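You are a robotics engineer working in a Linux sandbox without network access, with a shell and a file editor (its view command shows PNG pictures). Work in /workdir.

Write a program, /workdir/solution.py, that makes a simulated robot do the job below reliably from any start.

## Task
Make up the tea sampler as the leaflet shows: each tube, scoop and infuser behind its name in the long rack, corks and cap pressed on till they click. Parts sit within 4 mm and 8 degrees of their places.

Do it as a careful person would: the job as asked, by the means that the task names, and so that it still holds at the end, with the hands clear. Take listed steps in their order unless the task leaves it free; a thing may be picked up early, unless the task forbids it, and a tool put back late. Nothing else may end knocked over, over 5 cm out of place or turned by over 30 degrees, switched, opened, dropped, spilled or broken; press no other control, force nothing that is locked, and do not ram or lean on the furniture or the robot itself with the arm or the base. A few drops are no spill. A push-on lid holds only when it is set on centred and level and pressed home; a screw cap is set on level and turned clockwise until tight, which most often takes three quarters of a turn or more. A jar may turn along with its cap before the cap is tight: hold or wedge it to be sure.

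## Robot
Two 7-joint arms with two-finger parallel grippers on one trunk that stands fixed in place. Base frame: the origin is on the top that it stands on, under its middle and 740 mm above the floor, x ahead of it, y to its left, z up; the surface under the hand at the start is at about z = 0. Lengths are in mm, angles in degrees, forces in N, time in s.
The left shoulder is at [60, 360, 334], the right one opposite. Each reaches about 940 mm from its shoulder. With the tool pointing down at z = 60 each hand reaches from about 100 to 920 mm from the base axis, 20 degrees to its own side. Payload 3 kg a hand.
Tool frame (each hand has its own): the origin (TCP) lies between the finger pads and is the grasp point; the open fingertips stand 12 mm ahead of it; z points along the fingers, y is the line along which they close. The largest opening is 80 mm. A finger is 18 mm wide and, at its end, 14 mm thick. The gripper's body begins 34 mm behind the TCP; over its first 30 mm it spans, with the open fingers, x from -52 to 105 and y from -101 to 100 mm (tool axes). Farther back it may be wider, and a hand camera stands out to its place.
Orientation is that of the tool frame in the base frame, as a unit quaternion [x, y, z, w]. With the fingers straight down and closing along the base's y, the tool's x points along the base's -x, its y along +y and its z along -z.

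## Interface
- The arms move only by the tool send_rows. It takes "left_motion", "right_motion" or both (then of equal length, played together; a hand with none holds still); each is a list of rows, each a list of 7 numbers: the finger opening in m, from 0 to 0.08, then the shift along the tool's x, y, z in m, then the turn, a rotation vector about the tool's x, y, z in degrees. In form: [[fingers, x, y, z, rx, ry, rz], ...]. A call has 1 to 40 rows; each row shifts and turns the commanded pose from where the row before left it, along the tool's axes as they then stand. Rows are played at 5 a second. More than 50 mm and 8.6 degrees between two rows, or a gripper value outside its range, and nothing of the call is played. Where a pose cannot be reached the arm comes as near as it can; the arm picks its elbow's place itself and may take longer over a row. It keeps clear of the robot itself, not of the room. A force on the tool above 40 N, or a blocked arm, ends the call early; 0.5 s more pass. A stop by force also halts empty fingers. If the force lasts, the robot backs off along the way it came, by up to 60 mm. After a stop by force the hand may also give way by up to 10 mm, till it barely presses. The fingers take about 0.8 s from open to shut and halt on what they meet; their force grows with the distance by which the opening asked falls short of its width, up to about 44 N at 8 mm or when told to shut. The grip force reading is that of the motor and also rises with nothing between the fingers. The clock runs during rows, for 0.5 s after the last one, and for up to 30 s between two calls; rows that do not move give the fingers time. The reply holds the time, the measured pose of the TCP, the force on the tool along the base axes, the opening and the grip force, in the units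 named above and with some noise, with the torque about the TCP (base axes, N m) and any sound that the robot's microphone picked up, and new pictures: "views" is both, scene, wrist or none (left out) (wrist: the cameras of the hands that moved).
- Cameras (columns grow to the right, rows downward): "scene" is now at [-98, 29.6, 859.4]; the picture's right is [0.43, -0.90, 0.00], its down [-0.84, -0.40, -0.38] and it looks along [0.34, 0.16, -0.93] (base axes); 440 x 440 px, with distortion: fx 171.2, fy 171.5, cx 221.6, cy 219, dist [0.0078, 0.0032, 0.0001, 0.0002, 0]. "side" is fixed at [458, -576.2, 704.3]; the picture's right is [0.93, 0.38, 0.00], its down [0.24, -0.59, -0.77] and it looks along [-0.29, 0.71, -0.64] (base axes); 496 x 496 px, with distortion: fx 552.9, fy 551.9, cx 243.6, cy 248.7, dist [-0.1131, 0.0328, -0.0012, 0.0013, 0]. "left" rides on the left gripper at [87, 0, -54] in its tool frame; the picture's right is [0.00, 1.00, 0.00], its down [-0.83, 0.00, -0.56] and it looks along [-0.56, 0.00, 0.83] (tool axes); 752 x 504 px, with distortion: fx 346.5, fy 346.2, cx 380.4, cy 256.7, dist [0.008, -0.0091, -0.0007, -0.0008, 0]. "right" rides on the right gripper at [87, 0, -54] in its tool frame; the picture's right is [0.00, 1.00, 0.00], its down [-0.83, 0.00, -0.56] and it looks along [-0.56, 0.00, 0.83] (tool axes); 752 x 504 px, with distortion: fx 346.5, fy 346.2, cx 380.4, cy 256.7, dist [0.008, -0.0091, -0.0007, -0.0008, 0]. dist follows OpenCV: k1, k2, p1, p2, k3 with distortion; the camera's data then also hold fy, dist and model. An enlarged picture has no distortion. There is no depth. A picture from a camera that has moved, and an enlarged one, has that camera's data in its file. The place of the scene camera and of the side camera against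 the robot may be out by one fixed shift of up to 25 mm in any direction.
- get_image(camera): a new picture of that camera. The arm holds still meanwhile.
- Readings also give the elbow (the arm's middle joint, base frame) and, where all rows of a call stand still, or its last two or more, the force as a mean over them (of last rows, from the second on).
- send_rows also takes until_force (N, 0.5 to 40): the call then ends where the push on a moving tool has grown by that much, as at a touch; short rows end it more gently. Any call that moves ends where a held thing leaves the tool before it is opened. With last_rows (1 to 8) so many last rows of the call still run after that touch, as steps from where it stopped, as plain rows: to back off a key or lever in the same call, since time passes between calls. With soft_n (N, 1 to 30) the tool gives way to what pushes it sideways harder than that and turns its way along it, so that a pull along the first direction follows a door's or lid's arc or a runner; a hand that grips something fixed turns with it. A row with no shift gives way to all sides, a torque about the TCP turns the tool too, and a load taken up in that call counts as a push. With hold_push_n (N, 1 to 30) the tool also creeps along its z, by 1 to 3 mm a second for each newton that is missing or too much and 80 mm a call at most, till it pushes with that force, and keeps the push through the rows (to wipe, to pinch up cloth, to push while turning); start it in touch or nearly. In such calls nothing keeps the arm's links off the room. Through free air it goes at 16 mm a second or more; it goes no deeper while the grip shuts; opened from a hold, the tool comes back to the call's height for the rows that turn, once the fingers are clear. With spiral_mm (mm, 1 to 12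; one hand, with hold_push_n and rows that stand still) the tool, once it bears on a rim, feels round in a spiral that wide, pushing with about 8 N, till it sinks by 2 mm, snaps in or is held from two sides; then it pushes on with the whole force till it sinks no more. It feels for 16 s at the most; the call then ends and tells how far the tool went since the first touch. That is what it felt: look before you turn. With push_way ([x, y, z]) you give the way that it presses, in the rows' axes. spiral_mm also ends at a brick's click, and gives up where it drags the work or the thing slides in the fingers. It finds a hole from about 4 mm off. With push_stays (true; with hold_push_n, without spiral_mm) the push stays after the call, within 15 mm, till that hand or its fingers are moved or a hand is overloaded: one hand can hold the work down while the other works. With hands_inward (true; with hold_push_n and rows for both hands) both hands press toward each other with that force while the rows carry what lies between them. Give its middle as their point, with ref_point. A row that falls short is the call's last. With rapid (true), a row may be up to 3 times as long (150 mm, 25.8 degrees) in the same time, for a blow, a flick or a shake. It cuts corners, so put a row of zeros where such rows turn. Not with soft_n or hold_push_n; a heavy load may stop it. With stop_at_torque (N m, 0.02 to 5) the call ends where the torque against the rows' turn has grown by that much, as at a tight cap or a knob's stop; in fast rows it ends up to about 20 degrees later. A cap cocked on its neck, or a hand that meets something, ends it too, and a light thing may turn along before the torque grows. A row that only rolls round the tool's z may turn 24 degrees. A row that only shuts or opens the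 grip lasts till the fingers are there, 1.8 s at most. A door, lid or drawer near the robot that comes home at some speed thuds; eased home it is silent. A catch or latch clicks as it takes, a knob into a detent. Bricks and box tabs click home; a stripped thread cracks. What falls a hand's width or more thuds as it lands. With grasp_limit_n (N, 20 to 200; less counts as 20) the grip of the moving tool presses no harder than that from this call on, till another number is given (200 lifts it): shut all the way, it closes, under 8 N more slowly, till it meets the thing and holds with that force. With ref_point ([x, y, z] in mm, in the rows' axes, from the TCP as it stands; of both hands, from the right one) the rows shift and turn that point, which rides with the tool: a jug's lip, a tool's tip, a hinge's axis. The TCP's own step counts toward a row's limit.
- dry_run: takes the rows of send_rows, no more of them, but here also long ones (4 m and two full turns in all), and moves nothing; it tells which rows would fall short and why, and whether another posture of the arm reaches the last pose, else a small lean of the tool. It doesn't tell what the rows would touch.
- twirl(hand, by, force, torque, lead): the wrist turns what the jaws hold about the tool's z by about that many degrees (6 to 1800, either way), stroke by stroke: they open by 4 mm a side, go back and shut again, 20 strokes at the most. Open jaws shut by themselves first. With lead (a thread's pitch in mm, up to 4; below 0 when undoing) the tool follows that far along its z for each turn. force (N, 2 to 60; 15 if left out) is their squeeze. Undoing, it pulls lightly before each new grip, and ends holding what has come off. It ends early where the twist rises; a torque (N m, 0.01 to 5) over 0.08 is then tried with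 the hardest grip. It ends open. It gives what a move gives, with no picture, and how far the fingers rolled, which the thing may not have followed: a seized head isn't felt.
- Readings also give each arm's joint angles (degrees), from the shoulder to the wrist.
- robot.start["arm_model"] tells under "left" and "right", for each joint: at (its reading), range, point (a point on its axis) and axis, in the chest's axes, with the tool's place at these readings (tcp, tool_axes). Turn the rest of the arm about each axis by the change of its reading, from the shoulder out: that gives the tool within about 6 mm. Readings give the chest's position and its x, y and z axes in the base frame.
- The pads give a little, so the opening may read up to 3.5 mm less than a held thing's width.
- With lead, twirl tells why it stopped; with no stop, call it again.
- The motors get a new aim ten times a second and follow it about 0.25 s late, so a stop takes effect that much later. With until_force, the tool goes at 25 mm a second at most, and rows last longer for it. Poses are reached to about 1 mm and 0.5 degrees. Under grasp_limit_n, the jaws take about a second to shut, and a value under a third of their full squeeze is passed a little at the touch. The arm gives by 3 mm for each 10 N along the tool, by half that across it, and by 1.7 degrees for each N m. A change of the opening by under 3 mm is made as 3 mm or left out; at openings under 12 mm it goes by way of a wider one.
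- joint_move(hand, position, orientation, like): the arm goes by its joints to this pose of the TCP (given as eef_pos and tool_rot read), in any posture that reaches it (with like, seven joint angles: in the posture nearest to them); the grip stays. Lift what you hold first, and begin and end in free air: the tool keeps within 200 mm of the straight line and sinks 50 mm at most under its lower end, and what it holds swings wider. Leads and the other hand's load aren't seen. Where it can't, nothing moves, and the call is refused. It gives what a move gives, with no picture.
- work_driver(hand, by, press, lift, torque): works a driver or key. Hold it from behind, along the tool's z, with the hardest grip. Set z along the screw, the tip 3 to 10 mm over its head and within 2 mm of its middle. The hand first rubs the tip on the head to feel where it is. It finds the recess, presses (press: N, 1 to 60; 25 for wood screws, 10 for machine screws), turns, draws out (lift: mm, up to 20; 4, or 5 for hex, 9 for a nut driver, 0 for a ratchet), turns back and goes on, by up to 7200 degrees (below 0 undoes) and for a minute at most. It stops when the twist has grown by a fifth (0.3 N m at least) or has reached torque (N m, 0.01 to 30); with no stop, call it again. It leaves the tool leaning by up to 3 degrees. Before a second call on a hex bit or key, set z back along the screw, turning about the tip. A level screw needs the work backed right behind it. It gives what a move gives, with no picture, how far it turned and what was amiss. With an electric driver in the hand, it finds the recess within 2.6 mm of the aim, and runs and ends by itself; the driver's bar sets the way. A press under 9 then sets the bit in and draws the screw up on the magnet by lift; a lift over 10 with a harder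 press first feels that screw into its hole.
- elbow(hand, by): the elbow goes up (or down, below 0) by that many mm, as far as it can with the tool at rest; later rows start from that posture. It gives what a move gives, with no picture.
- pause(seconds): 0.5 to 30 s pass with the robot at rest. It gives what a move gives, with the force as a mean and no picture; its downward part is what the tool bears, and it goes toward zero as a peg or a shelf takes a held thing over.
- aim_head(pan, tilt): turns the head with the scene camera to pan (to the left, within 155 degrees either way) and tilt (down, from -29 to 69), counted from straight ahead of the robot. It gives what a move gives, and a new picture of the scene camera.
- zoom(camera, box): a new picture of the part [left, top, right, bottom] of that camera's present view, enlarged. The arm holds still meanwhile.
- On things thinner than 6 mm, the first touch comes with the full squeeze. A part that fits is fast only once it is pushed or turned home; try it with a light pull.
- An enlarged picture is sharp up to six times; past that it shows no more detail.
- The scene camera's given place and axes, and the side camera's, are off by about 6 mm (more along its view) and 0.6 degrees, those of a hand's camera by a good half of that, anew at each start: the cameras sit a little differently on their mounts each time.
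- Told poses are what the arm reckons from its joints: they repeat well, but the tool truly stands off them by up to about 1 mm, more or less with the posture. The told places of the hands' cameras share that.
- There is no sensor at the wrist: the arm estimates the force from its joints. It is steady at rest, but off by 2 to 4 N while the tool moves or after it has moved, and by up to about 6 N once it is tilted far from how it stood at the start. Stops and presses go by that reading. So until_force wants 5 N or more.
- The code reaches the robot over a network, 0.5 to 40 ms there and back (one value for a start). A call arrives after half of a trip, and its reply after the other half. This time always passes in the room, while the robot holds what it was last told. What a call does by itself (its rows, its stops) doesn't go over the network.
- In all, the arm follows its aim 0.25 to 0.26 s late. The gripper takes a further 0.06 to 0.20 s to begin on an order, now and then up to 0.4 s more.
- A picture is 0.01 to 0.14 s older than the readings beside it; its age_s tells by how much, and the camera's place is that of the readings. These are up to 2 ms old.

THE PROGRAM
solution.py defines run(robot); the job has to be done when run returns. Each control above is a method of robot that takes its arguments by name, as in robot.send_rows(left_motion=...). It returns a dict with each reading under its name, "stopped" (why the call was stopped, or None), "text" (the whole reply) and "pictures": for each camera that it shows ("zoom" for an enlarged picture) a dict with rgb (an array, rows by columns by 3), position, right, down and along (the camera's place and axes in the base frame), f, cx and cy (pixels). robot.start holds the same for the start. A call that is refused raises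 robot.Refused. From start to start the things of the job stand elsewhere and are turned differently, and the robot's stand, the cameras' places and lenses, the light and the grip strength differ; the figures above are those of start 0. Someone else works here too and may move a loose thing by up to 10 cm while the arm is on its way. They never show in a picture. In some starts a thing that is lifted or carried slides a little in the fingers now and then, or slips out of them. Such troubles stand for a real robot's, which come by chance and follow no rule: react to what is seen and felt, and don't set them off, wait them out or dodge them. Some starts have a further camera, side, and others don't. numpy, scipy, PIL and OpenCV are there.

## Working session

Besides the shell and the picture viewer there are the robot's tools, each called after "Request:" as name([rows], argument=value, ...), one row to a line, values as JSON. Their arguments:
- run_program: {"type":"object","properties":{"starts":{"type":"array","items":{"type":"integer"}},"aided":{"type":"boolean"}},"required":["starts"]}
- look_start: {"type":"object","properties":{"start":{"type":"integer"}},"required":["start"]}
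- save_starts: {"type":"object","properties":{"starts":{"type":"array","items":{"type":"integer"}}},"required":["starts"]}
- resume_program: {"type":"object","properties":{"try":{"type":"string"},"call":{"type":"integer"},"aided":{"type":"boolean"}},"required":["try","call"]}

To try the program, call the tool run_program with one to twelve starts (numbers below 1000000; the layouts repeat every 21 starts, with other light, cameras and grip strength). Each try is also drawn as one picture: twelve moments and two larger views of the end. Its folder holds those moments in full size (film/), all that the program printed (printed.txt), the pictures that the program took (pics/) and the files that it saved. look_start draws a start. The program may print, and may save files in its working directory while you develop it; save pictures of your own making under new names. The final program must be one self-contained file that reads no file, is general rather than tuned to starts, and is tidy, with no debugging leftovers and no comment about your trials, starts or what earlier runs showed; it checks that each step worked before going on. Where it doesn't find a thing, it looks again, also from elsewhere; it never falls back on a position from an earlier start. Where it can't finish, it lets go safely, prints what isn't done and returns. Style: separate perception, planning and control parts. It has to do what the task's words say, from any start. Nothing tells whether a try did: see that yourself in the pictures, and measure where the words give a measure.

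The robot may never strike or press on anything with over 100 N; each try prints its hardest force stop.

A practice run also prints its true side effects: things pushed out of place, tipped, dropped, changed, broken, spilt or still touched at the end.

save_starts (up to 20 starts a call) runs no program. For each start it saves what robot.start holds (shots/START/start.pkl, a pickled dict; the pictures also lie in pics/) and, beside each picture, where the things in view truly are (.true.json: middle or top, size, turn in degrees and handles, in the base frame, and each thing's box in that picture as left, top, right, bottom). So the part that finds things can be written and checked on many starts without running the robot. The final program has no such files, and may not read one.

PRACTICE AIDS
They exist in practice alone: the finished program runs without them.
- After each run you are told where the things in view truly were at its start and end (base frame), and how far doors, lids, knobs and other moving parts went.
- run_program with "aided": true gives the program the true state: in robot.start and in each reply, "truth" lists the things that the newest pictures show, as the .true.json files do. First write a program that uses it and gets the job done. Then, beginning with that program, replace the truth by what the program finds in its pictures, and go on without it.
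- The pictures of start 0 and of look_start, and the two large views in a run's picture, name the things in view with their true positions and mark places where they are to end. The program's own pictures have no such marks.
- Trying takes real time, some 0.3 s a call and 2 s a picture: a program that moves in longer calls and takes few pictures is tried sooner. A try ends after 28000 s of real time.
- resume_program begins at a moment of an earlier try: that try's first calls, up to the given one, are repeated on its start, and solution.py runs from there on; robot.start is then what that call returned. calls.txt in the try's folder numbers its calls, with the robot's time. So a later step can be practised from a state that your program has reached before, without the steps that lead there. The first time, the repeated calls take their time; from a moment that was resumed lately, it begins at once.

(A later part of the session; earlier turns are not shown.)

Request:
run_program(starts=[0], aided=true)

```text
start 0: the program ran to its end; ended at 19 s after 14 calls; force stops 0; side effects: none; picture: runs/003_start0/film.png
truly, at the start (base frame, mm): sampler rack middle [203.0, 181.0, 21.0], turned -93.0 degrees; mint tube middle [233.0, -157.0, 56.0], turned -113.0 degrees; rose tube middle [176.0, 466.0, 56.0], turned -82.0 degrees; chamomile tube middle [302.0, -213.0, 56.0], turned -89.0 degrees; lavender tube middle [184.0, 581.0, 56.0], turned -108.0 degrees; marigold tube middle [234.0, -215.0, 56.0], turned -65.0 degrees; cornflower tube middle [252.0, 577.0, 56.0], turned -84.0 degrees; rosehip tube middle [180.0, 524.0, 56.0], turned -97.0 degrees; cinnamon tube middle [231.0, -99.0, 56.0], turned -104.0 degrees; tea scoop middle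 [248.0, 519.0, 60.0], turned -94.0 degrees; stick infuser middle [301.0, -156.0, 56.0], turned -88.0 degrees; cork stopper middle [16.0, 224.0, 14.0], turned 165.0 degrees; cork stopper middle [389.0, 484.0, 14.0], turned -12.0 degrees; cork stopper middle [356.0, 62.0, 14.0], turned 12.0 degrees; cork stopper middle [96.0, 231.0, 14.0], turned 128.0 degrees; cork stopper middle [75.0, 62.0, 14.0], turned -3.0 degrees
truly, at the end (base frame, mm): sampler rack middle [203.0, 181.0, 21.0], turned -93.0 degrees; mint tube middle [233.0, -157.0, 56.0], turned -113.0 degrees; rose tube middle [176.0, 466.0, 56.0], turned -82.0 degrees; chamomile tube middle [302.0, -213.0, 56.0], turned -89.0 degrees; lavender tube middle [184.0, 581.0, 56.0], turned -108.0 degrees; marigold tube middle [234.0, -215.0, 56.0], turned -65.0 degrees; cornflower tube middle [252.0, 577.0, 56.0], turned -84.0 degrees; rosehip tube middle [180.0, 524.0, 56.0], turned -97.0 degrees; cinnamon tube middle [231.0, -99.0, 56.0], turned -104.0 degrees; tea scoop middle [248.0, 519.0, 60.0], turned -94.0 degrees; stick infuser middle [301.0, -156.0, 56.0], turned -88.0 degrees; cork stopper middle [16.0, 224.0, 14.0], turned 165.0 degrees; cork stopper middle [389.0, 484.0, 14.0], turned -12.0 degrees; cork stopper middle [356.0, 62.0, 14.0], turned 12.0 degrees; cork stopper middle [96.0, 231.0, 14.0], turned 128.0 degrees; cork stopper middle [75.0, 62.0, 14.0], turned -3.0 degrees
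g': array([ 0.34  ,  0.1624, -0.9263]), 'f': 539.2, 'cx': 162.2, 'cy': 435.3, 'age_s': 0.051} (440, 440, 3)
{'position': array([-98.1,  29.6, 859.4]), 'right': array([ 0.4311, -0.9023,  0.    ]), 'down': array([-0.8358, -0.3993, -0.3768]), 'along': array([ 0.34  ,  0.1625, -0.9263]), 'f': 754.1, 'cx': 183.0, 'cy': 215.4, 'age_s': 0.048} (440, 440, 3)
{'position': array([-98.1,  29.6, 859.4]), 'right': array([ 0.4311, -0.9023,  0.    ]), 'down': array([-0.8358, -0.3993, -0.3768]), 'along': array([ 0.34  ,  0.1625, -0.9263]), 'f': 343.7, 'cx': 203.3, 'cy': 198.1, 'age_s': 0.031} (440, 440, 3)
time_s: 6.3
left_eef_pos: [329.8, 559.6, 329.4]
left_tool_rot: [0.0, 1.0, 0.0, 0.0]
left_ft_force: [0.3, 0.5, 2.4]
left_moment: [0.08, -0.04, -0.08]
left_width: 80.0
left_finger_force: 0.1
left_joint angles: [-26.8, -39.1, -8.9, 154.8, -6.2, 64.1, -31.0]
left_elbow: [-67.0, 310.0, 630.9]
right_eef_pos: [351.3, -329.4, 330.1]
right_tool_rot: [0.0, 1.0, 0.0, 0.0]
right_ft_force: [-1.3, 0.5, -0.1]
right_moment: [0.16, -0.03, -0.09]
right_width: 80.0
right_finger_force: 0.0
right_joint angles: [19.5, -49.6, -12.3, 160.4, -10.0, 68.8, 15.1]
right_elbow: [-111.9, -439.0, 600.0]
chest position: [0.0, 0.0, 334.0]
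chest axes: [[1.0, 0.0, 0.0], [0.0, 1.0, 0.0], [0.0, 0.0, 1.0]]
head pan, tilt: [25.0, 45.1]
{'position': array([-66.6,  43.5, 894. ]), 'right': array([ 0.4225, -0.9064,  0.    ]), 'down': array([-0.6419, -0.2992, -0.706 ]), 'along': array([ 0.6399,  0.2983, -0.7082]), 'f': 754.1, 'cx': 183.0, 'cy': 259.2, 'age_s': 0.03} (440, 440, 3)
right go [330. 200. 250.] got [329.7, 200.9, 250.4] F [-1.4, -0.7, 0.0] w 80.0 0.1 q [44.4, 18.7, 21.7, 107.5, -8.3, 55.6, 69.7] None t 9.3
{'position': array([242.4, 201.6, 303.8]), 'right': array([ 0.    ,  1.    , -0.0055]), 'down': array([0.8268, 0.0031, 0.5625]), 'along': array([ 0.5625, -0.0045, -0.8268]), 'f': 745.6, 'cx': 386.9, 'cy': 556.2, 'age_s': 0.021} (503, 752, 3)
right go [180. 150. 150.] got [180.1, 150.5, 149.9] F [0.2, -0.4, -0.3] w 80.0 0.1 q [51.2, 13.8, 25.1, 132.5, -10.3, 35.3, 84.1] None t 10.9
right go [180. 150. 200.] got [180.3, 150.8, 200.1] F [-2.6, 1.0, -1.0] w 80.0 0.0 q [49.8, 7.6, 27.0, 131.4, -5.2, 41.9, 80.4] None t 11.9
right go [ 270. -160.  170.] got [270.2, -159.3, 169.4] F [-0.7, 2.1, -0.5] w 80.0 0.0 q [17.0, -32.4, 35.7, 173.6, 30.8, 37.7, 23.0] None t 14.7
left go [250. 520. 180.] got [251.0, 520.7, 180.0] F [1.7, 1.0, 0.9] w 80.0 0.1 q [-97.0, -98.7, 77.4, 173.7, 77.9, 100.1, -90.9] None t 18.5
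```

```bash
cd /workdir; ls -R runs/003_start0; cat runs/003_start0/calls.txt; head -c 5000 runs/003_start0/printed.txt | tail -c 1800
```

```text
runs/003_start0:
calls.txt
film
film.png
pics
printed.txt
solution.py

runs/003_start0/film:
00_0s.png
01_0s.png
02_5s.png
03_5s.png
04_6s.png
05_6s.png
06_12s.png
07_12s.png
08_19s.png
09_19s.png
10_19s.png
11_19s.png

runs/003_start0/pics:
000_left.json
000_left.png
000_right.json
000_right.png
000_scene.json
000_scene.png
000_side.json
000_side.png
003_scene.json
003_scene.png
004_zoom.json
004_zoom.png
005_zoom.json
005_zoom.png
006_zoom.json
006_zoom.png
007_scene.json
007_scene.png
008_zoom.json
008_zoom.png
009_right.json
009_right.png
010_zoom.json
010_zoom.png
011_right.json
011_right.png
014_right.json
014_right.png
015_left.json
015_left.png
1 3.5 s send_rows
2 4.9 s send_rows
3 4.9 s get_image
4 5.0 s zoom
5 5.0 s zoom
6 5.0 s zoom
7 6.3 s aim_head
8 6.4 s zoom
9 9.3 s send_rows
10 9.4 s zoom
11 10.9 s send_rows
12 11.9 s send_rows
13 14.7 s send_rows
14 18.5 s send_rows
left_tool_rot', 'left_ft_force', 'left_moment', 'left_width', 'left_finger_force', 'left_joint angles', 'left_elbow', 'right_eef_pos', 'right_tool_rot', 'right_ft_force', 'right_moment', 'right_width', 'right_finger_force', 'right_joint angles', 'right_elbow', "right joints allow a turn about the tool's z of", 'chest position', 'chest axes', 'head pan, tilt', 'truth', 'pictures'])
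left go [330. 560. 330.] got [329.5, 559.9, 329.3] F [0.7, 0.0, 1.9] w 80.0 0.0 q [-26.8, -39.2, -9.1, 154.9, -6.1, 64.0, -31.2] None t 4.9
3.15 times; it has an f, cx and cy of its own
{'position': array([-98. ,  29.6, 859.4]), 'right': array([ 0.4311, -0.9023,  0.    ]), 'down': array([-0.8358, -0.3993, -0.3768]), 'along': array([ 0.34  ,  0.1624, -0.9263]), 'f': 539.2, 'cx': 162.2, 'cy': 435.3, 'age_s': 0.051} (440, 440, 3)
{'position': array([-98.1,  29.6, 859.4]), 'right': array([ 0.4311, -0.9023,  0.    ]), 'down': array([-0.8358, -0.3993, -0.3768]), 'along': array([ 0.34  ,  0.1625, -0.9263]), 'f': 754.1, 'cx': 183.0, 'cy': 215.4, 'age_s': 0.048} (440, 440, 3)
{'position': array([-98.1,  29.6, 859.4]), 'right': array([ 0.4311, -0.9023,  0.    ]), 'down': array([-0.8358, -0.3993, -0.3768]), 'along': array([ 0.34  ,  0.1625, -0.9263]), 'f': 343.7, 'cx': 203.3, 'cy': 198.1, 'age_s': 0.031} (440, 440, 3)
time_s: 6.3
left_eef_pos: [329.8, 559.6, 329.4]
left_tool_rot: [0.0, 1.0, 0.0, 0.0]
left_ft_force: [0.3, 0.5, 2.4]
left_moment: [0.08, -0.04, -0.08]
left_width: 80.0
left_finger_force: 0.1
left_joint angles: [-26.8, -39.1, -8.9, 154.8, -6.2, 64.1, -31.0]
left_elbow: [-67.0, 310.0, 630.9]
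right_eef_pos: [351.3, -329.4, 330.1]
right_tool_rot: [0.0, 1.0, 0.0, 0.0]
right_ft_force: [-1.3, 0.5, -0.1]
right_moment: [0.16, -0.03, -0.09]
right_width: 80.0
right_finger_force: 0.0
right_joint angles: 
```

```bash
cd /workdir; cat > dev/mont.py <<'E'
import sys, cv2, numpy as np
def montage(ims, cols, out, h=None):
    h = h or max(i.shape[0] for i in ims)
    ims=[cv2.resize(i,(int(i.shape[1]*h/i.shape[0]),h),interpolation=cv2.INTER_CUBIC if h>i.shape[0] else cv2.INTER_AREA) for i in ims]
    w=max(i.shape[1] for i in ims)
    ims=[np.pad(i,((0,0),(0,w-i.shape[1]),(0,0))) for i in ims]
    while len(ims)%cols: ims.append(np.zeros_like(ims[0]))
    cv2.imwrite(out,np.vstack([np.hstack(ims[i:i+cols]) for i in range(0,len(ims),cols)]))
if __name__=='__main__':
    out,cols,h=sys.argv[1],int(sys.argv[2]),int(sys.argv[3])
    ims=[]
    for f in sys.argv[4:]:
        i=cv2.imread(f); 
        p=f.split('/'); cv2.putText(i,(p[1][:16]+' ' if len(p)>2 else '')+p[-1][:-4],(5,15),0,.5,(0,255,0),1); ims.append(i)
    montage(ims,cols,out,h)
E
P=runs/003_start0/pics; python3 dev/mont.py v/a.png 2 660 $P/003_scene.png $P/005_zoom.png $P/006_zoom.png $P/008_zoom.png;  python3 dev/mont.py v/b.png 2 504 $P/009_right.png $P/010_zoom.png $P/011_right.png $P/014_right.png $P/015_left.png; grep -a "allow" runs/003_start0/printed.txt | head -2
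```

```text
right joints allow a turn about the tool's z of: [150.0, -270.0]
dict_keys(['stopped', 'text', 'time_s', 'left_eef_pos', 'left_tool_rot', 'left_ft_force', 'left_moment', 'left_width', 'left_finger_force', 'left_joint angles', 'left_elbow', 'right_eef_pos', 'right_tool_rot', 'right_ft_force', 'right_moment', 'right_width', 'right_finger_force', 'right_joint angles', 'right_elbow', "right joints allow a turn about the tool's z of", 'chest position', 'chest axes', 'head pan, tilt', 'truth', 'pictures'])
```

View /workdir/v/a.png

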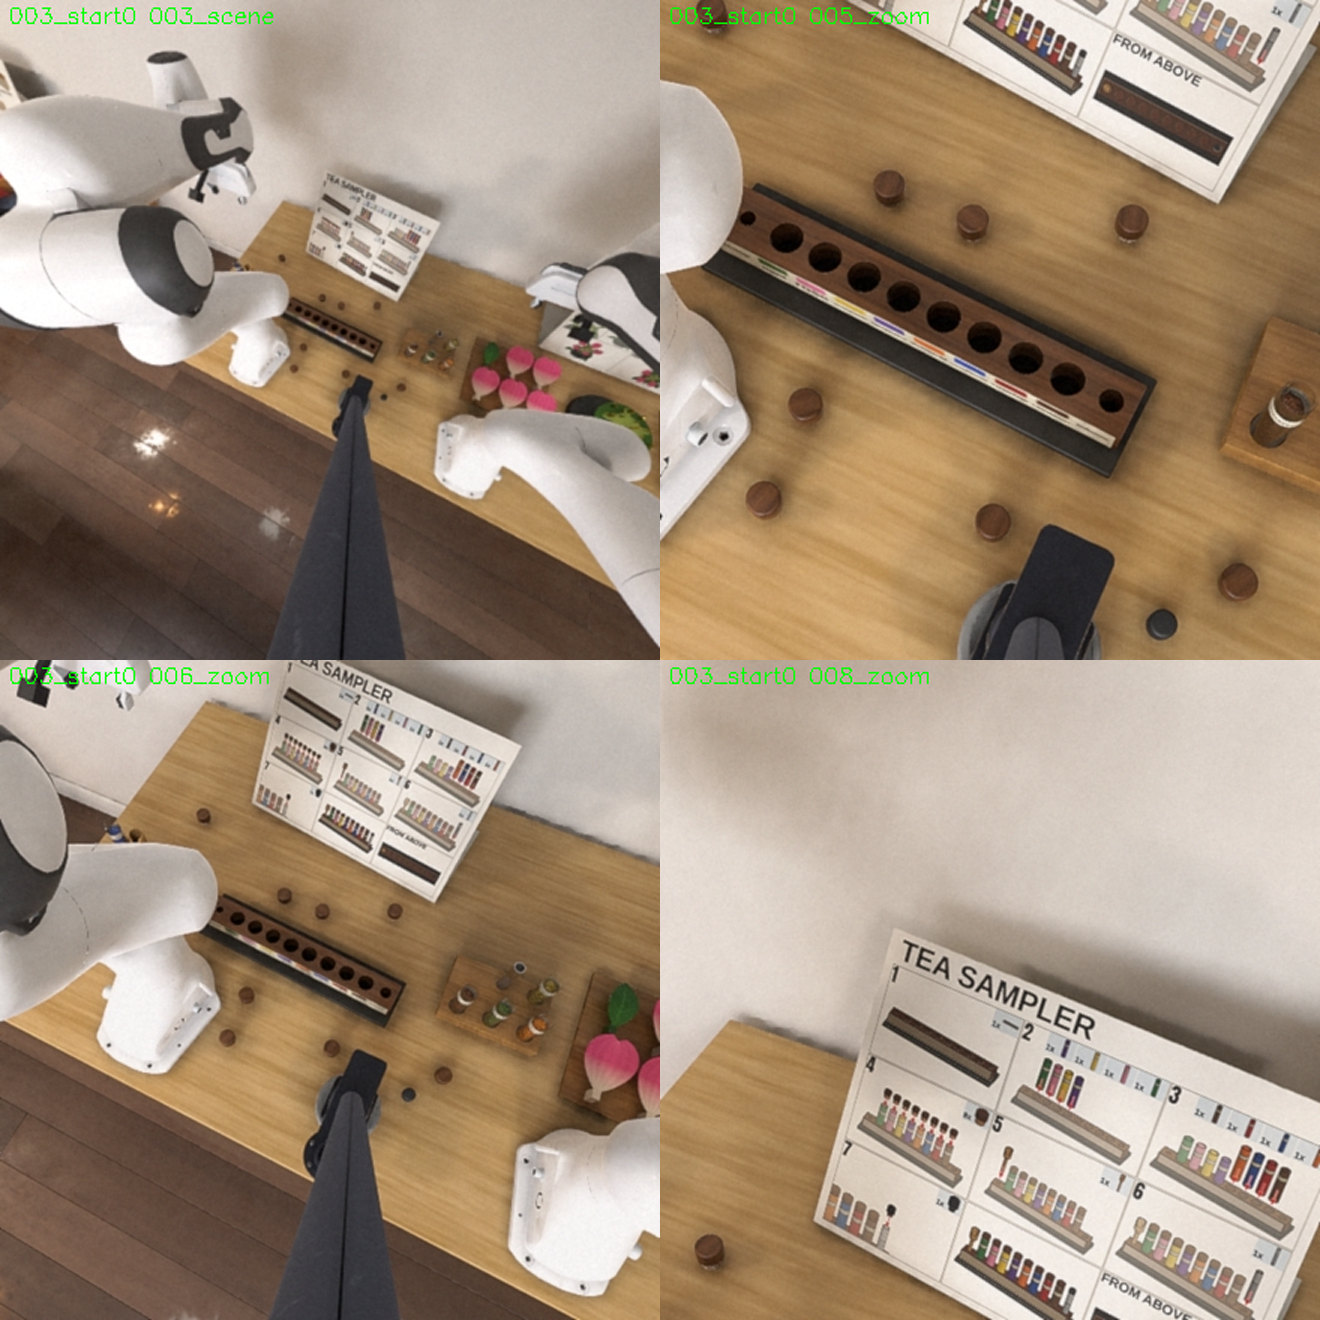

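View /workdir/v/b.png

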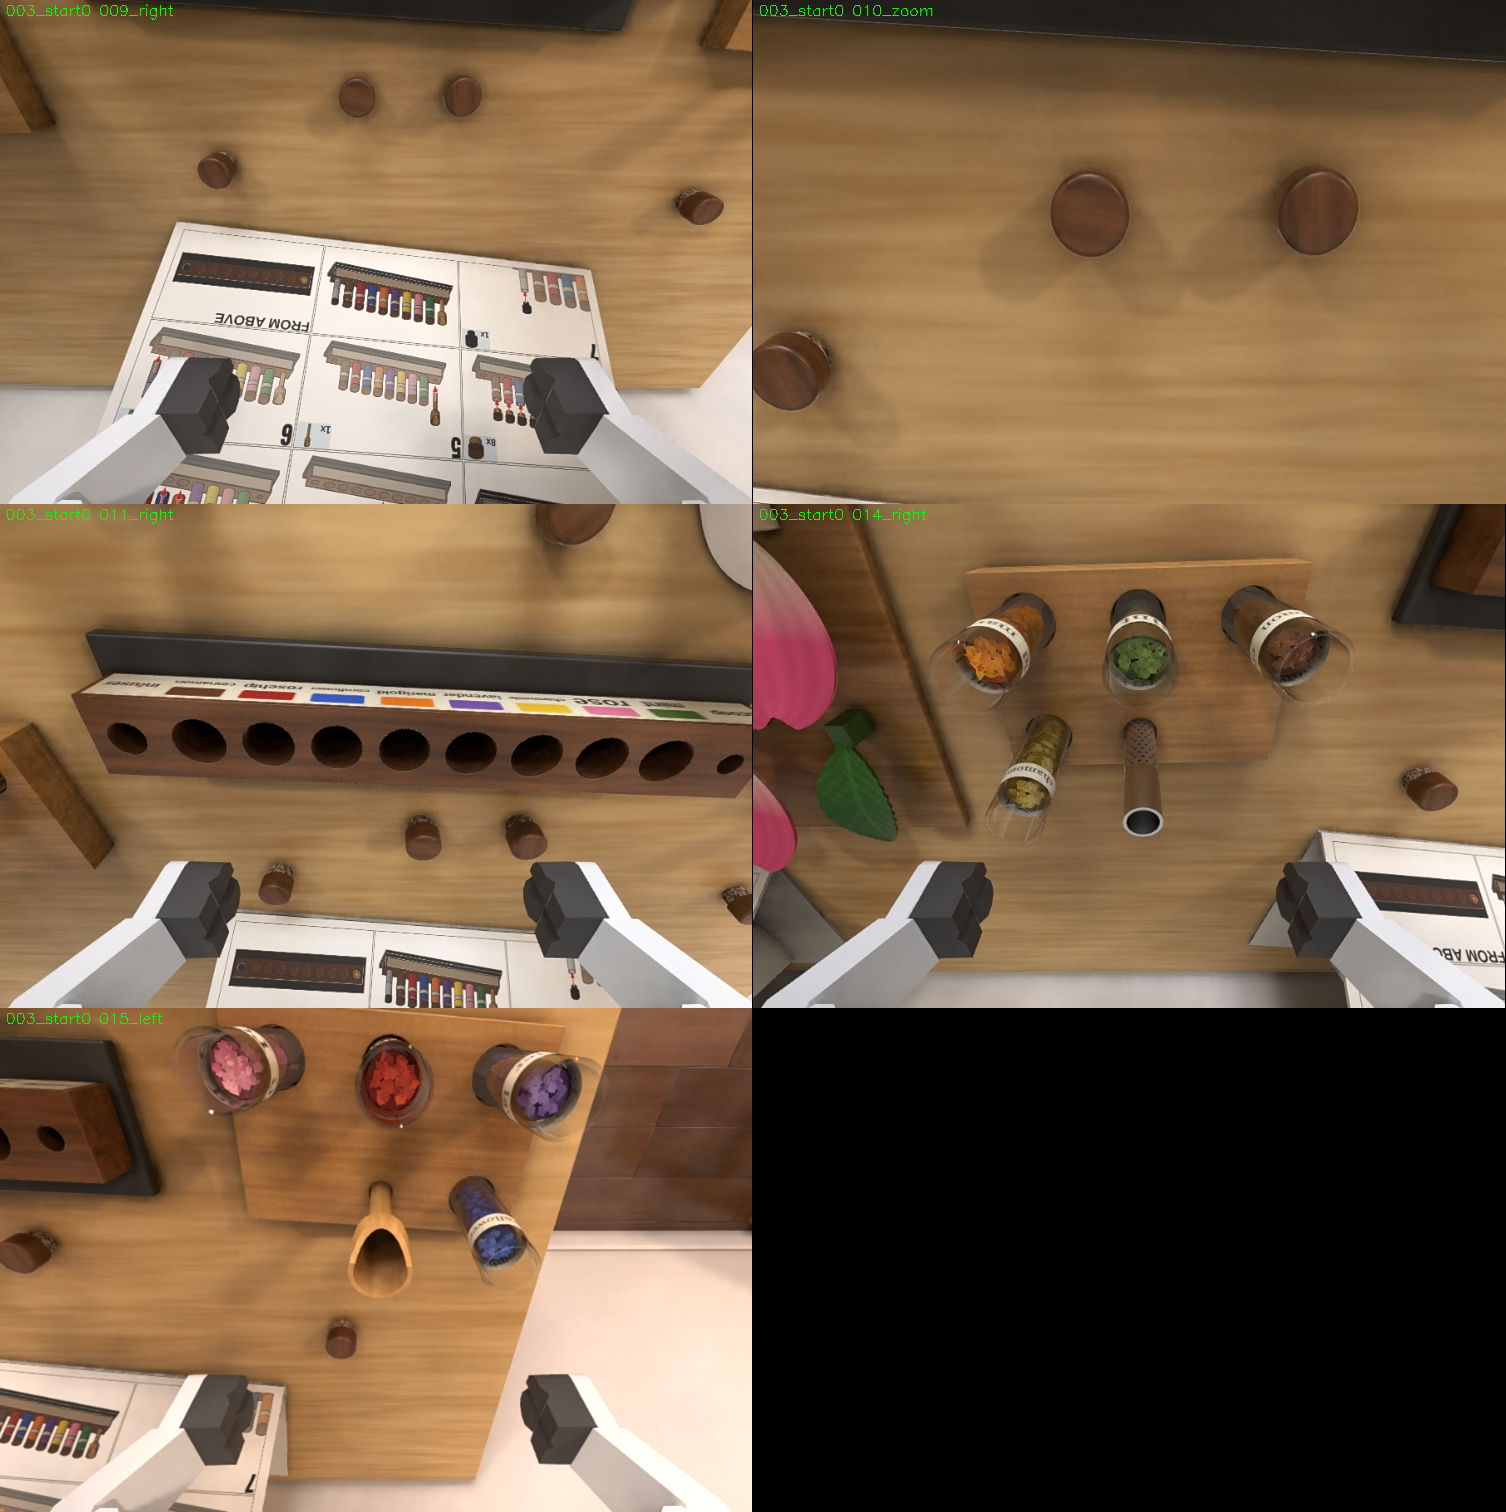

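View /workdir/runs/003_start0/film.png

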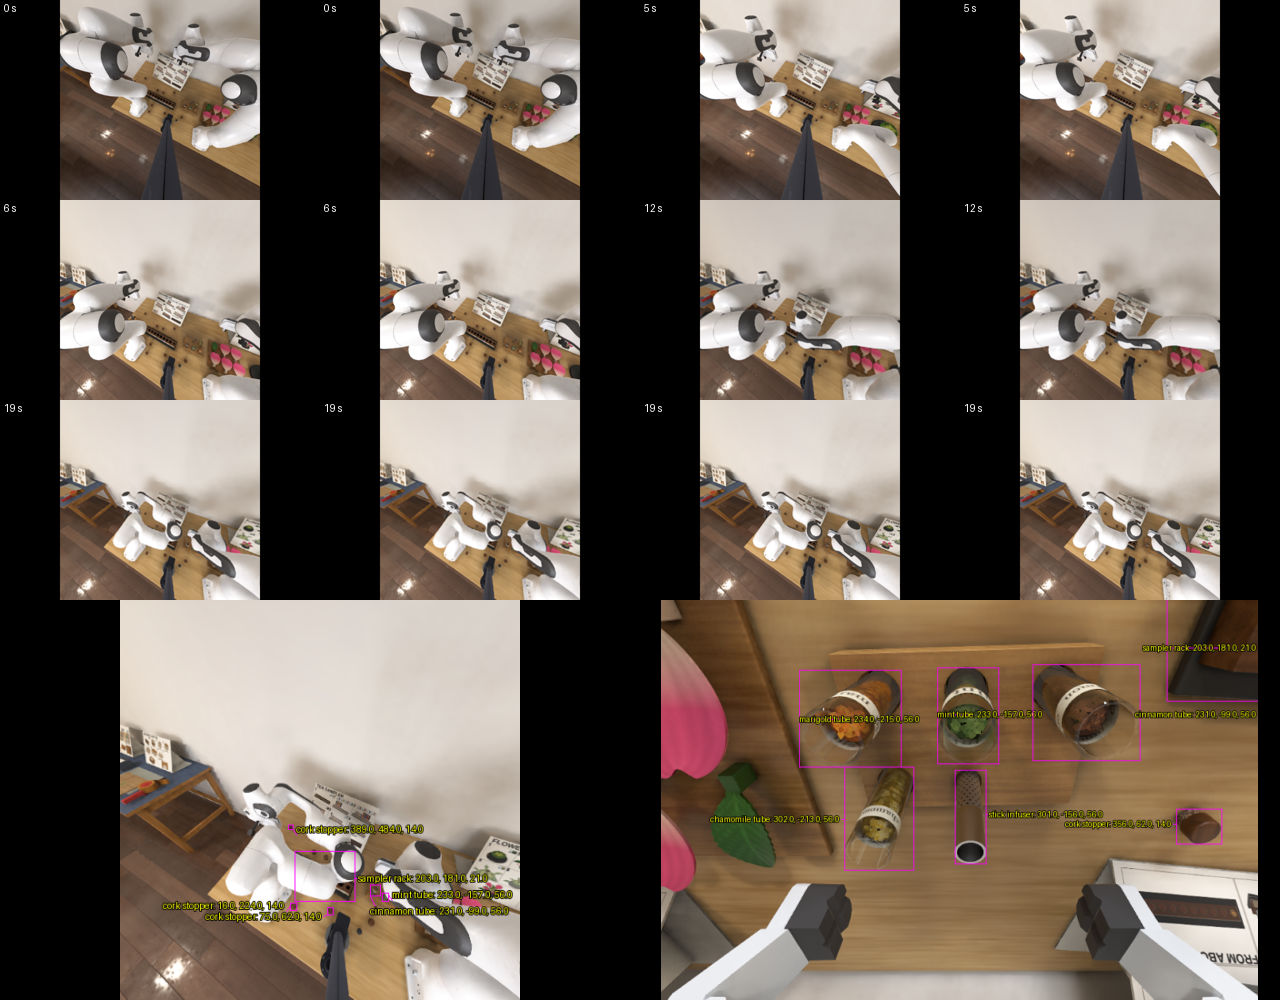

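```bash
cd /workdir; cat > /tmp/a.py <<'E'
import pickle, json, glob, numpy as np
for s in range(20):
    T={}
    for f in glob.glob(f'shots/{s}/pics/*.true.json'):
        for t in json.load(open(f))['things']:
            T[(t['name'],tuple(t['centre']))]=t
    print(s,' '.join(f"{k[0][:5]}:{int(t['yaw'])}" for k,t in sorted(T.items()) if 'cork' not in k[0]))
E
python3 /tmp/a.py; grep -a -o "'name': '[a-z ]*'" runs/003_start0/printed.txt | sort | uniq -c
```

```text
0 chamo:-89 cinna:-104 cornf:-84 laven:-108 marig:-65 mint :-113 rose :-82 roseh:-97 sampl:-93 stick:-88 tea s:-94
1 chamo:-79 cinna:-94 cornf:-91 laven:-115 marig:-55 mint :-103 rose :-89 roseh:-104 sampl:-90 stick:-78 tea s:-101
2 chamo:-99 cinna:-114 cornf:-84 laven:-108 marig:-75 mint :-123 rose :-82 roseh:-97 sampl:-87 stick:-98 tea s:-94
3 chamo:-91 cinna:-106 cornf:-70 laven:-94 marig:-67 mint :-115 rose :-68 roseh:-83 sampl:-90 stick:-90 tea s:-80
4 chamo:-88 cinna:-103 cornf:-57 laven:-81 marig:-64 mint :-112 rose :-55 roseh:-70 sampl:-86 stick:-87 tea s:-67
5 chamo:-87 cinna:-102 cornf:-91 laven:-115 marig:-63 mint :-111 rose :-89 roseh:-104 sampl:-87 stick:-86 tea s:-101
6 chamo:-94 cinna:-109 cornf:-71 laven:-95 marig:-70 mint :-118 rose :-69 roseh:-84 sampl:-88 stick:-93 tea s:-81
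7 chamo:-100 cinna:-115 cornf:-92 laven:-116 marig:-76 mint :-124 rose :-90 roseh:-105 sampl:-83 stick:-99 tea s:-102
8 chamo:-92 cinna:-107 cornf:-79 laven:-103 marig:-68 mint :-116 rose :-77 roseh:-92 sampl:88 stick:-91 tea s:-89
9 chamo:-87 cinna:-102 cornf:-79 laven:-103 marig:-63 mint :-111 rose :-77 roseh:-92 sampl:-88 stick:-86 tea s:-89
10 chamo:-93 cinna:-108 cornf:-79 laven:-103 marig:-69 mint :-117 rose :-77 roseh:-92 sampl:-80 stick:-92 tea s:-89
11 chamo:-92 cinna:-107 cornf:-82 laven:-106 marig:-68 mint :-116 rose :-80 roseh:-95 sampl:-93 stick:-91 tea s:-92
12 chamo:-78 cinna:-93 cornf:-107 laven:-131 marig:-54 mint :-102 rose :-105 roseh:-120 sampl:-89 stick:-77 tea s:-117
13 chamo:-79 cinna:-94 cornf:-64 laven:-88 marig:-55 mint :-103 rose :-62 roseh:-77 sampl:-81 stick:-78 tea s:-74
14 chamo:-91 cinna:-106 cornf:-90 laven:-114 marig:-67 mint :-115 rose :-88 roseh:-103 sampl:-100 stick:-90 tea s:-100
15 chamo:-115 cinna:-130 cornf:-73 laven:-97 marig:-91 mint :-139 rose :-71 roseh:-86 sampl:-94 stick:-114 tea s:-83
16 chamo:-92 cinna:-107 cornf:-94 laven:-118 marig:-68 mint :-116 rose :-92 roseh:-107 sampl:-90 stick:-91 tea s:-104
17 chamo:-95 cinna:-110 cornf:-85 laven:-109 marig:-71 mint :-119 rose :-83 roseh:-98 sampl:-91 stick:-94 tea s:-95
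18 chamo:-91 cinna:-106 cornf:-96 laven:-120 marig:-67 mint :-115 rose :-94 roseh:-109 sampl:-101 stick:-90 tea s:-106
19 chamo:-72 cinna:-87 cornf:-93 laven:-117 marig:-48 mint :-96 rose :-91 roseh:-106 sampl:82 stick:-71 tea s:-103
      1 'name': 'chamomile tube'
      1 'name': 'cinnamon tube'
      5 'name': 'cork stopper'
      1 'name': 'cornflower tube'
      1 'name': 'lavender tube'
      1 'name': 'marigold tube'
      1 'name': 'mint tube'
      1 'name': 'rose tube'
      1 'name': 'rosehip tube'
      1 'name': 'sampler rack'
      1 'name': 'stick infuser'
      1 'name': 'tea scoop'
```

```bash
cd /workdir; cat > dev/kin.py <<'E'
import numpy as np
from scipy.spatial.transform import Rotation as Rot
D3,A4,D5,A7,D7=316.,82.5,384.,88.,207.
SH={'left':np.array([60,360,334.]),'right':np.array([60,-360,334.])}
LO=np.array([-164,-99,-164,6,-164,-33,-209.]); HI=np.array([164,99,164,174,164,179,119.])
def franka(hand,r):
    r=np.radians(np.asarray(r,float)); s=1 if hand=='right' else -1
    return np.stack([s*r[...,0],r[...,1],s*r[...,2],-r[...,3],s*r[...,4],np.pi-r[...,5],s*r[...,6]],-1)
DH=[(0,0,0),(0,0,-90),(0,D3,90),(A4,0,90),(-A4,D5,-90),(0,0,90),(A7,0,90)]
def frames(hand,r):
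    q=franka(hand,r); T=np.broadcast_to(np.eye(4),q.shape[:-1]+(4,4)).copy(); T[...,:3,3]=SH[hand]; out=[]
    for i,(a,d,al) in enumerate(DH):
        ca,sa=round(np.cos(np.radians(al))),round(np.sin(np.radians(al))); c,s=np.cos(q[...,i]),np.sin(q[...,i])
        M=np.zeros(q.shape[:-1]+(4,4)); M[...,3,3]=1
        M[...,0,0]=c;M[...,0,1]=-s;M[...,0,3]=a
        M[...,1,0]=s*ca;M[...,1,1]=c*ca;M[...,1,2]=-sa;M[...,1,3]=-sa*d
        M[...,2,0]=s*sa;M[...,2,1]=c*sa;M[...,2,2]=ca;M[...,2,3]=ca*d
        T=T@M; out.append(T)
    E=np.diag([-1.,-1,1,1]); E[2,3]=D7
    out.append(T@E)
    return np.stack(out,-3)
SPH={0:[(0,-80,0,55),(0,-30,0,60),(0,0,-120,60),(0,0,-170,60)],
1:[(0,0,30,55),(0,0,80,55),(0,-120,0,55),(0,-170,0,55)],
2:[(0,0,-60,50),(0,0,-100,60),(80,60,0,52),(80,20,0,52)],
3:[(0,0,20,52),(0,0,60,52),(-80,95,0,55),(-80,60,0,52)],
4:[(0,30,0,50),(0,82,0,50),(0,0,-220,50),(0,52,-180,40),(0,80,-140,28),(0,85,-100,28),(0,92,-60,30)],
5:[(0,0,9,50),(85,35,0,45),(85,-15,0,45)],
6:[(0,0,70,45)],
7:[(87,0,-54,22),(0,75,-60,27),(0,-75,-60,27),(0,0,-62,30),(0,0,0,5)]}
E
cat > /tmp/a.py <<'E'
import sys; sys.path.insert(0,'dev')
from kin import *; import pickle, cv2
from mont import montage
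def proj(pic,P):
    d=np.atleast_2d(P)-pic['position']; z=d@pic['along']; x=d@pic['right']/z; y=d@pic['down']/z
    k=pic.get('dist',np.zeros(5)); r2=x*x+y*y; g=1+k[0]*r2+k[1]*r2*r2
    return np.stack([pic['cx']+pic['f']*x*g,pic['cy']+pic['f']*y*g],-1),z
ims=[]
for s,c in [(1,'side'),(9,'side'),(10,'side'),(1,'scene')]:
    d=pickle.load(open(f'shots/{s}/start.pkl','rb')); pic=d['pictures'][c]; im=cv2.resize(pic['rgb'][:,:,::-1],None,fx=1.5,fy=1.5)
    for h in ['left','right']:
        F=frames(h,d[h+'_joint angles']); print(F[-1][:3,3].round(1),d[h+'_eef_pos'],F[-1][:3,:3].round(2).tolist(), F[3][:3,3].round(), d[h+'_elbow'])
        for l,S in SPH.items():
            for x in S:
                P=F[l]@[*x[:3],1]; uv,z=proj(pic,P[:3])
                if z[0]>50 and abs(uv).max()<900: cv2.circle(im,tuple((uv[0]*1.5).astype(int)),int(1.5*pic['f']*x[3]/z[0]),[(255,0,0),(0,255,0),(0,0,255)][l%3],1)
    ims.append(im)
montage(ims,2,'v/a.png',700)
E
python3 /tmp/a.py
```

```text
[511.7 286.7 324.5] [511.7, 286.4, 324.2] [[-1.0, -0.0, 0.0], [-0.0, 1.0, -0.0], [-0.0, -0.0, -1.0]] [ 57. 353. 661.] [57.1, 353.0, 661.0]
[ 622.7 -197.5  322.6] [622.8, -197.7, 322.9] [[-1.0, 0.0, -0.0], [0.0, 1.0, -0.0], [0.0, -0.0, -1.0]] [ 176. -329.  638.] [176.1, -328.9, 637.9]
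[436.7 501.1 323.9] [436.5, 501.2, 323.7] [[-1.0, -0.0, -0.0], [-0.0, 1.0, 0.0], [0.0, 0.0, -1.0]] [  7. 337. 655.] [6.3, 336.9, 655.0]
[477.9  85.6 250.3] [477.8, 85.6, 249.6] [[-1.0, 0.0, 0.0], [0.0, 1.0, 0.0], [-0.0, 0.0, -1.0]] [ 176. -244.  617.] [176.3, -243.9, 616.1]
[645.2 187.7 300.8] [644.9, 187.0, 300.9] [[-1.0, -0.0, 0.0], [-0.0, 1.0, 0.0], [-0.0, 0.0, -1.0]] [202. 322. 625.] [202.1, 322.0, 626.0]
[ 516.9 -256.4  315.7] [516.7, -256.6, 315.0] [[-1.0, -0.0, 0.0], [-0.0, 1.0, -0.0], [-0.0, -0.0, -1.0]] [  71. -351.  660.] [71.1, -351.2, 660.1]
[511.7 286.7 324.5] [511.7, 286.4, 324.2] [[-1.0, -0.0, 0.0], [-0.0, 1.0, -0.0], [-0.0, -0.0, -1.0]] [ 57. 353. 661.] [57.1, 353.0, 661.0]
[ 622.7 -197.5  322.6] [622.8, -197.7, 322.9] [[-1.0, 0.0, -0.0], [0.0, 1.0, -0.0], [0.0, -0.0, -1.0]] [ 176. -329.  638.] [176.1, -328.9, 637.9]
```

View /workdir/v/a.png

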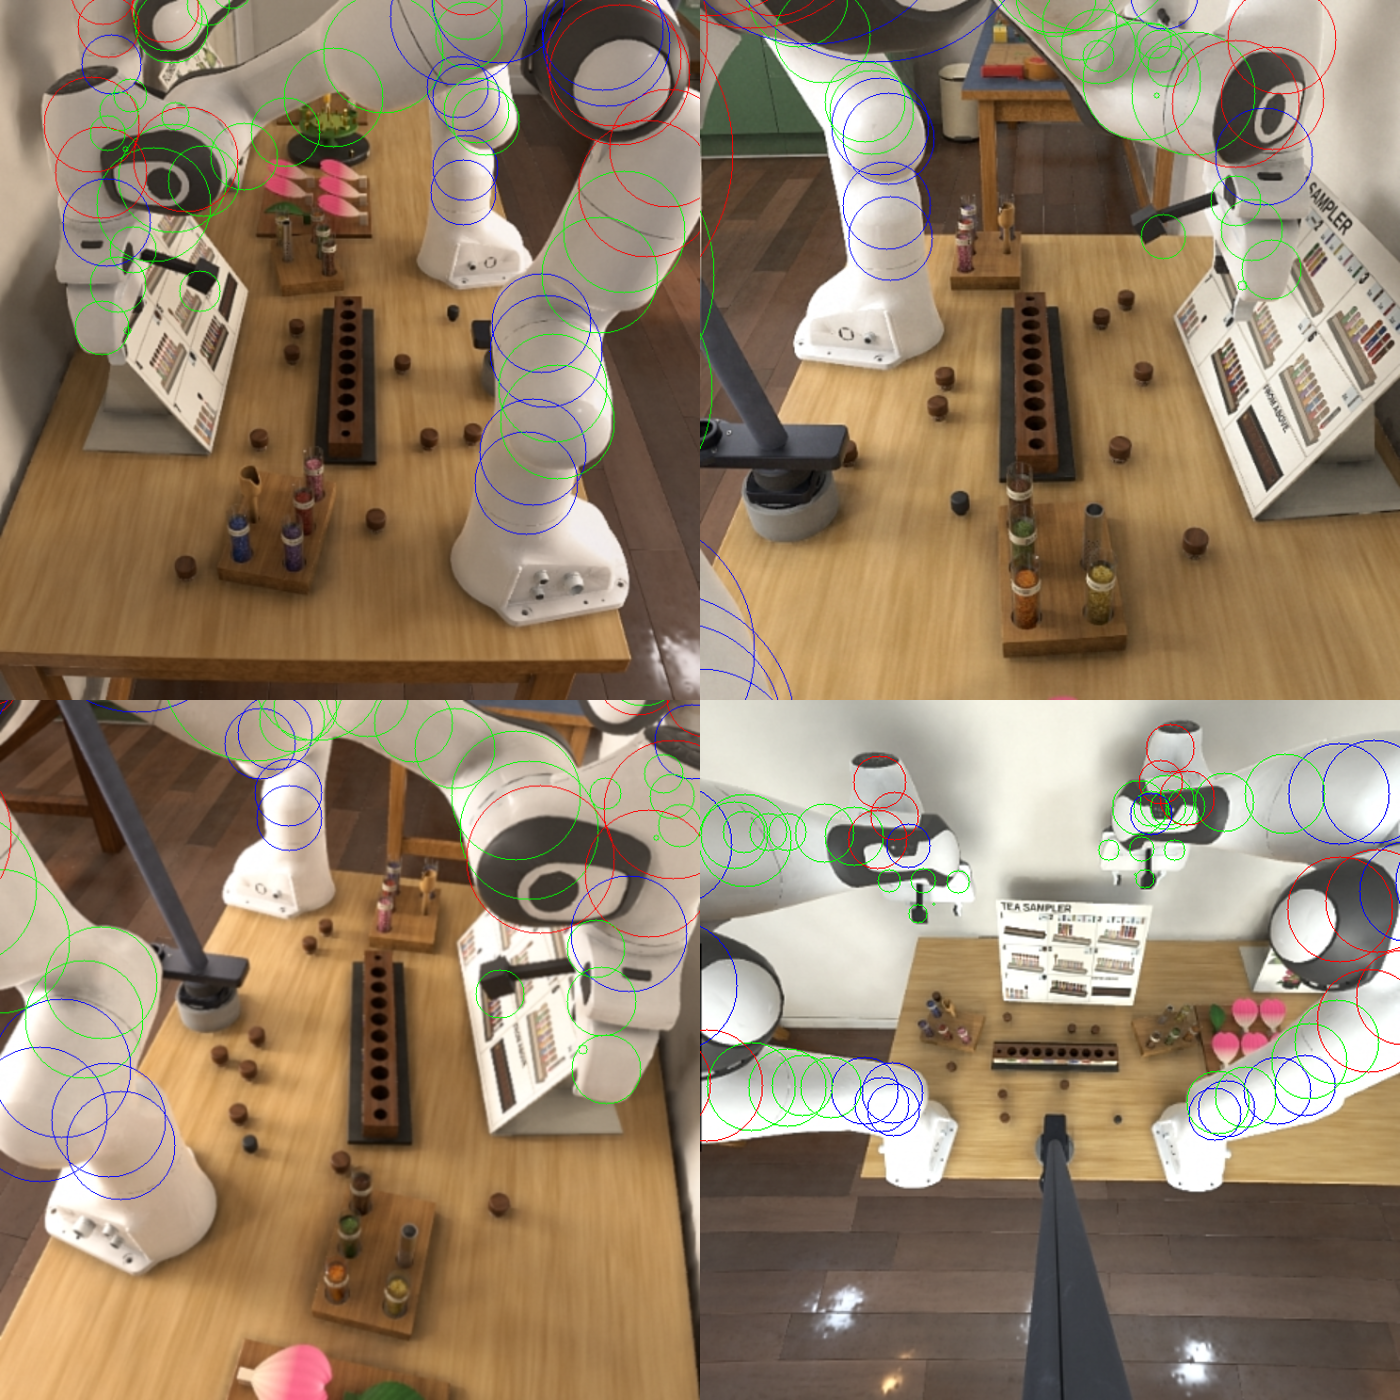

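```bash
cd /workdir; cat > dev/kin.py <<'E'
import numpy as np
from scipy.spatial.transform import Rotation as Rot
D3,A4,D5,A7,D7=316.,82.5,384.,88.,207.
S0=np.array([60,-360,334.])
MIR={'left':np.array([1.,-1,1]),'right':np.ones(3)}
LO=np.array([-164,-99,-164,6,-164,-33,-209.]); HI=np.array([164,99,164,174,164,179,119.])
DH=[(0,0,0),(0,0,-90),(0,D3,90),(A4,0,90),(-A4,D5,-90),(0,0,90),(A7,0,90)]
def frames(hand,r):
    q=np.radians(np.asarray(r,float))*[1,1,1,-1,1,-1,1]+[0,0,0,0,0,np.pi,0]
    T=np.broadcast_to(np.eye(4),q.shape[:-1]+(4,4)).copy(); T[...,:3,3]=S0; out=[]
    for i,(a,d,al) in enumerate(DH):
        ca,sa=round(np.cos(np.radians(al))),round(np.sin(np.radians(al))); c,s=np.cos(q[...,i]),np.sin(q[...,i])
        M=np.zeros(q.shape[:-1]+(4,4)); M[...,3,3]=1
        M[...,0,0]=c;M[...,0,1]=-s;M[...,0,3]=a
        M[...,1,0]=s*ca;M[...,1,1]=c*ca;M[...,1,2]=-sa;M[...,1,3]=-sa*d
        M[...,2,0]=s*sa;M[...,2,1]=c*sa;M[...,2,2]=ca;M[...,2,3]=ca*d
        T=T@M; out.append(T)
    E=np.diag([-1.,-1 if hand=='right' else 1,1,1]); E[2,3]=D7
    out.append(T@E)
    F=np.stack(out,-3); F[...,:3,:]*=MIR[hand][:,None]
    return F
def dot(a,b): return (a*b).sum(-1)
def ik(hand,p,R,q7=None):
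    m=MIR[hand]; p=np.asarray(p)*m; R=R*m[:,None]*m
    q7=np.radians(np.arange(LO[6],HI[6],2.) if q7 is None else q7)
    z7=R[:,2]; x6=-np.cos(q7)[:,None]*R[:,0]+np.sin(q7)[:,None]*R[:,1]; z6=np.cross(x6,-z7)
    W=p-D7*z7-A7*x6; d=np.linalg.norm(S0-W,axis=1); u=(S0-W)/d[:,None]
    L1,L2=np.hypot(D3,A4),np.hypot(D5,A4); o1,o2=np.arctan(A4/D3),np.arctan(A4/D5)
    with np.errstate(invalid='ignore'):
        al=np.arccos((d*d+L1*L1-L2*L2)/(2*d*L1))+o1; de=np.arccos((d*d+L2*L2-L1*L1)/(2*d*L2))+o2
        e1=z6-dot(u,z6)[:,None]*u; k=np.linalg.norm(e1,axis=1); e1/=k[:,None]; e2=np.cross(u,e1)
        psi=np.arccos(-dot(u,z6)/np.tan(de)/k)
    out=[]
    for s in (1,-1):
        n=np.cos(psi)[:,None]*e1+s*np.sin(psi)[:,None]*e2
        z5=-(np.cos(de)[:,None]*u+np.sin(de)[:,None]*n)
        z3=-np.cos(al)[:,None]*u+np.sin(al)[:,None]*n; x3=-np.sin(al)[:,None]*u-np.cos(al)[:,None]*n
        z4=-np.cross(z3,x3); x4=np.cross(z5,z4); x5=np.cross(z5,z6)
        q5=np.arctan2(-dot(x5,z4),dot(x5,x4)*1); 
        x5=np.cross(-z6,z5); q5=np.arctan2(-dot(x5,z4),dot(x5,x4))
        q6=np.arctan2(dot(x6,z5),dot(x6,x5)); r6=(np.pi-q6+np.pi/2)%(2*np.pi)-np.pi/2
        for f in (1,-1):
            q2=f*np.arccos(np.clip(z3[:,2],-1,1)); q1=np.arctan2(f*z3[:,1],f*z3[:,0])
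            z2=np.stack([-np.sin(q1),np.cos(q1),0*q1],-1); x2=np.cross(z2,z3)
            q3=np.arctan2(dot(x3,z2),dot(x3,x2))
            out.append(np.degrees(np.stack([q1,q2,q3,al+de,q5,r6,q7],-1)))
    Q=np.concatenate(out)
    return Q[((Q>=LO)&(Q<=HI)).all(1)]
E
cat > /tmp/a.py <<'E'
import sys; sys.path.insert(0,'dev')
from kin import *
rng=np.random.default_rng(0)
for h in ['left','right']:
  for i in range(3):
    q=rng.uniform(LO+25,HI-20); F=frames(h,q)[-1]; Q=ik(h,F[:3,3],F[:3,:3],np.array([q[6]]))
    print(q.round(1), Q.round(1).tolist(), np.linalg.det(F[:3,:3]))
print(frames('left',[-97.0, -98.7, 77.4, 173.7, 77.9, 100.1, -90.9])[-1].round(2))
E
python3 /tmp/a.py
```

```text
[  41.3  -32.7 -127.4   33.    91.2  144.4  -12.3] [[-139.5, 33.3, 55.5, 33.0, 88.8, 143.8, -12.3], [40.5, -33.3, -124.5, 33.0, 88.8, 143.8, -12.3], [-138.7, 32.7, 52.6, 33.0, 91.2, 144.4, -12.3], [41.3, -32.7, -127.4, 33.0, 91.2, 144.4, -12.3]] 0.9999999999999997
[  67.4    9.2  125.6  131.3 -138.2  135.2 -174.5] [[67.4, 9.2, 125.6, 131.3, -138.2, 135.2, -174.5], [-112.6, -9.2, -54.4, 131.3, -138.2, 135.2, -174.5]] 1.0
[  67.5  -47.1  105.3   97.6  -54.2   62.6 -176. ] [[-112.5, 47.1, -74.7, 97.6, -54.2, 62.6, -176.0], [67.5, -47.1, 105.3, 97.6, -54.2, 62.6, -176.0], [141.8, 44.3, 71.7, 97.6, -125.8, 121.2, -176.0], [-38.2, -44.3, -108.3, 97.6, -125.8, 121.2, -176.0]] 1.0
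[-103.8   28.6   44.2  106.7  -30.4  158.5   93.6] [[-103.8, 28.6, 44.2, 106.7, -30.4, 158.5, 93.6], [76.2, -28.6, -135.8, 106.7, -30.4, 158.5, 93.6]] 1.0000000000000002
[  55.    25.5   55.8   78.8 -100.8  112.5  -35.3] [[100.6, 17.4, -6.3, 78.8, -79.2, 97.3, -35.3], [55.0, 25.5, 55.8, 78.8, -100.8, 112.5, -35.3], [-125.0, -25.5, -124.2, 78.8, -100.8, 112.5, -35.3]] 0.9999999999999998
[-51.2   0.3 112.7 145.9 -37.7  87.4 -92.9] [[-51.2, 0.3, 112.7, 145.9, -37.7, 87.4, -92.9], [128.8, -0.3, -67.3, 145.9, -37.7, 87.4, -92.9]] 0.9999999999999999
[[-1.0000e+00  0.0000e+00 -1.0000e-02  2.5103e+02]
 [ 0.0000e+00  1.0000e+00 -0.0000e+00  5.2105e+02]
 [ 1.0000e-02 -0.0000e+00 -1.0000e+00  1.8001e+02]
 [ 0.0000e+00  0.0000e+00  0.0000e+00  1.0000e+00]]
```

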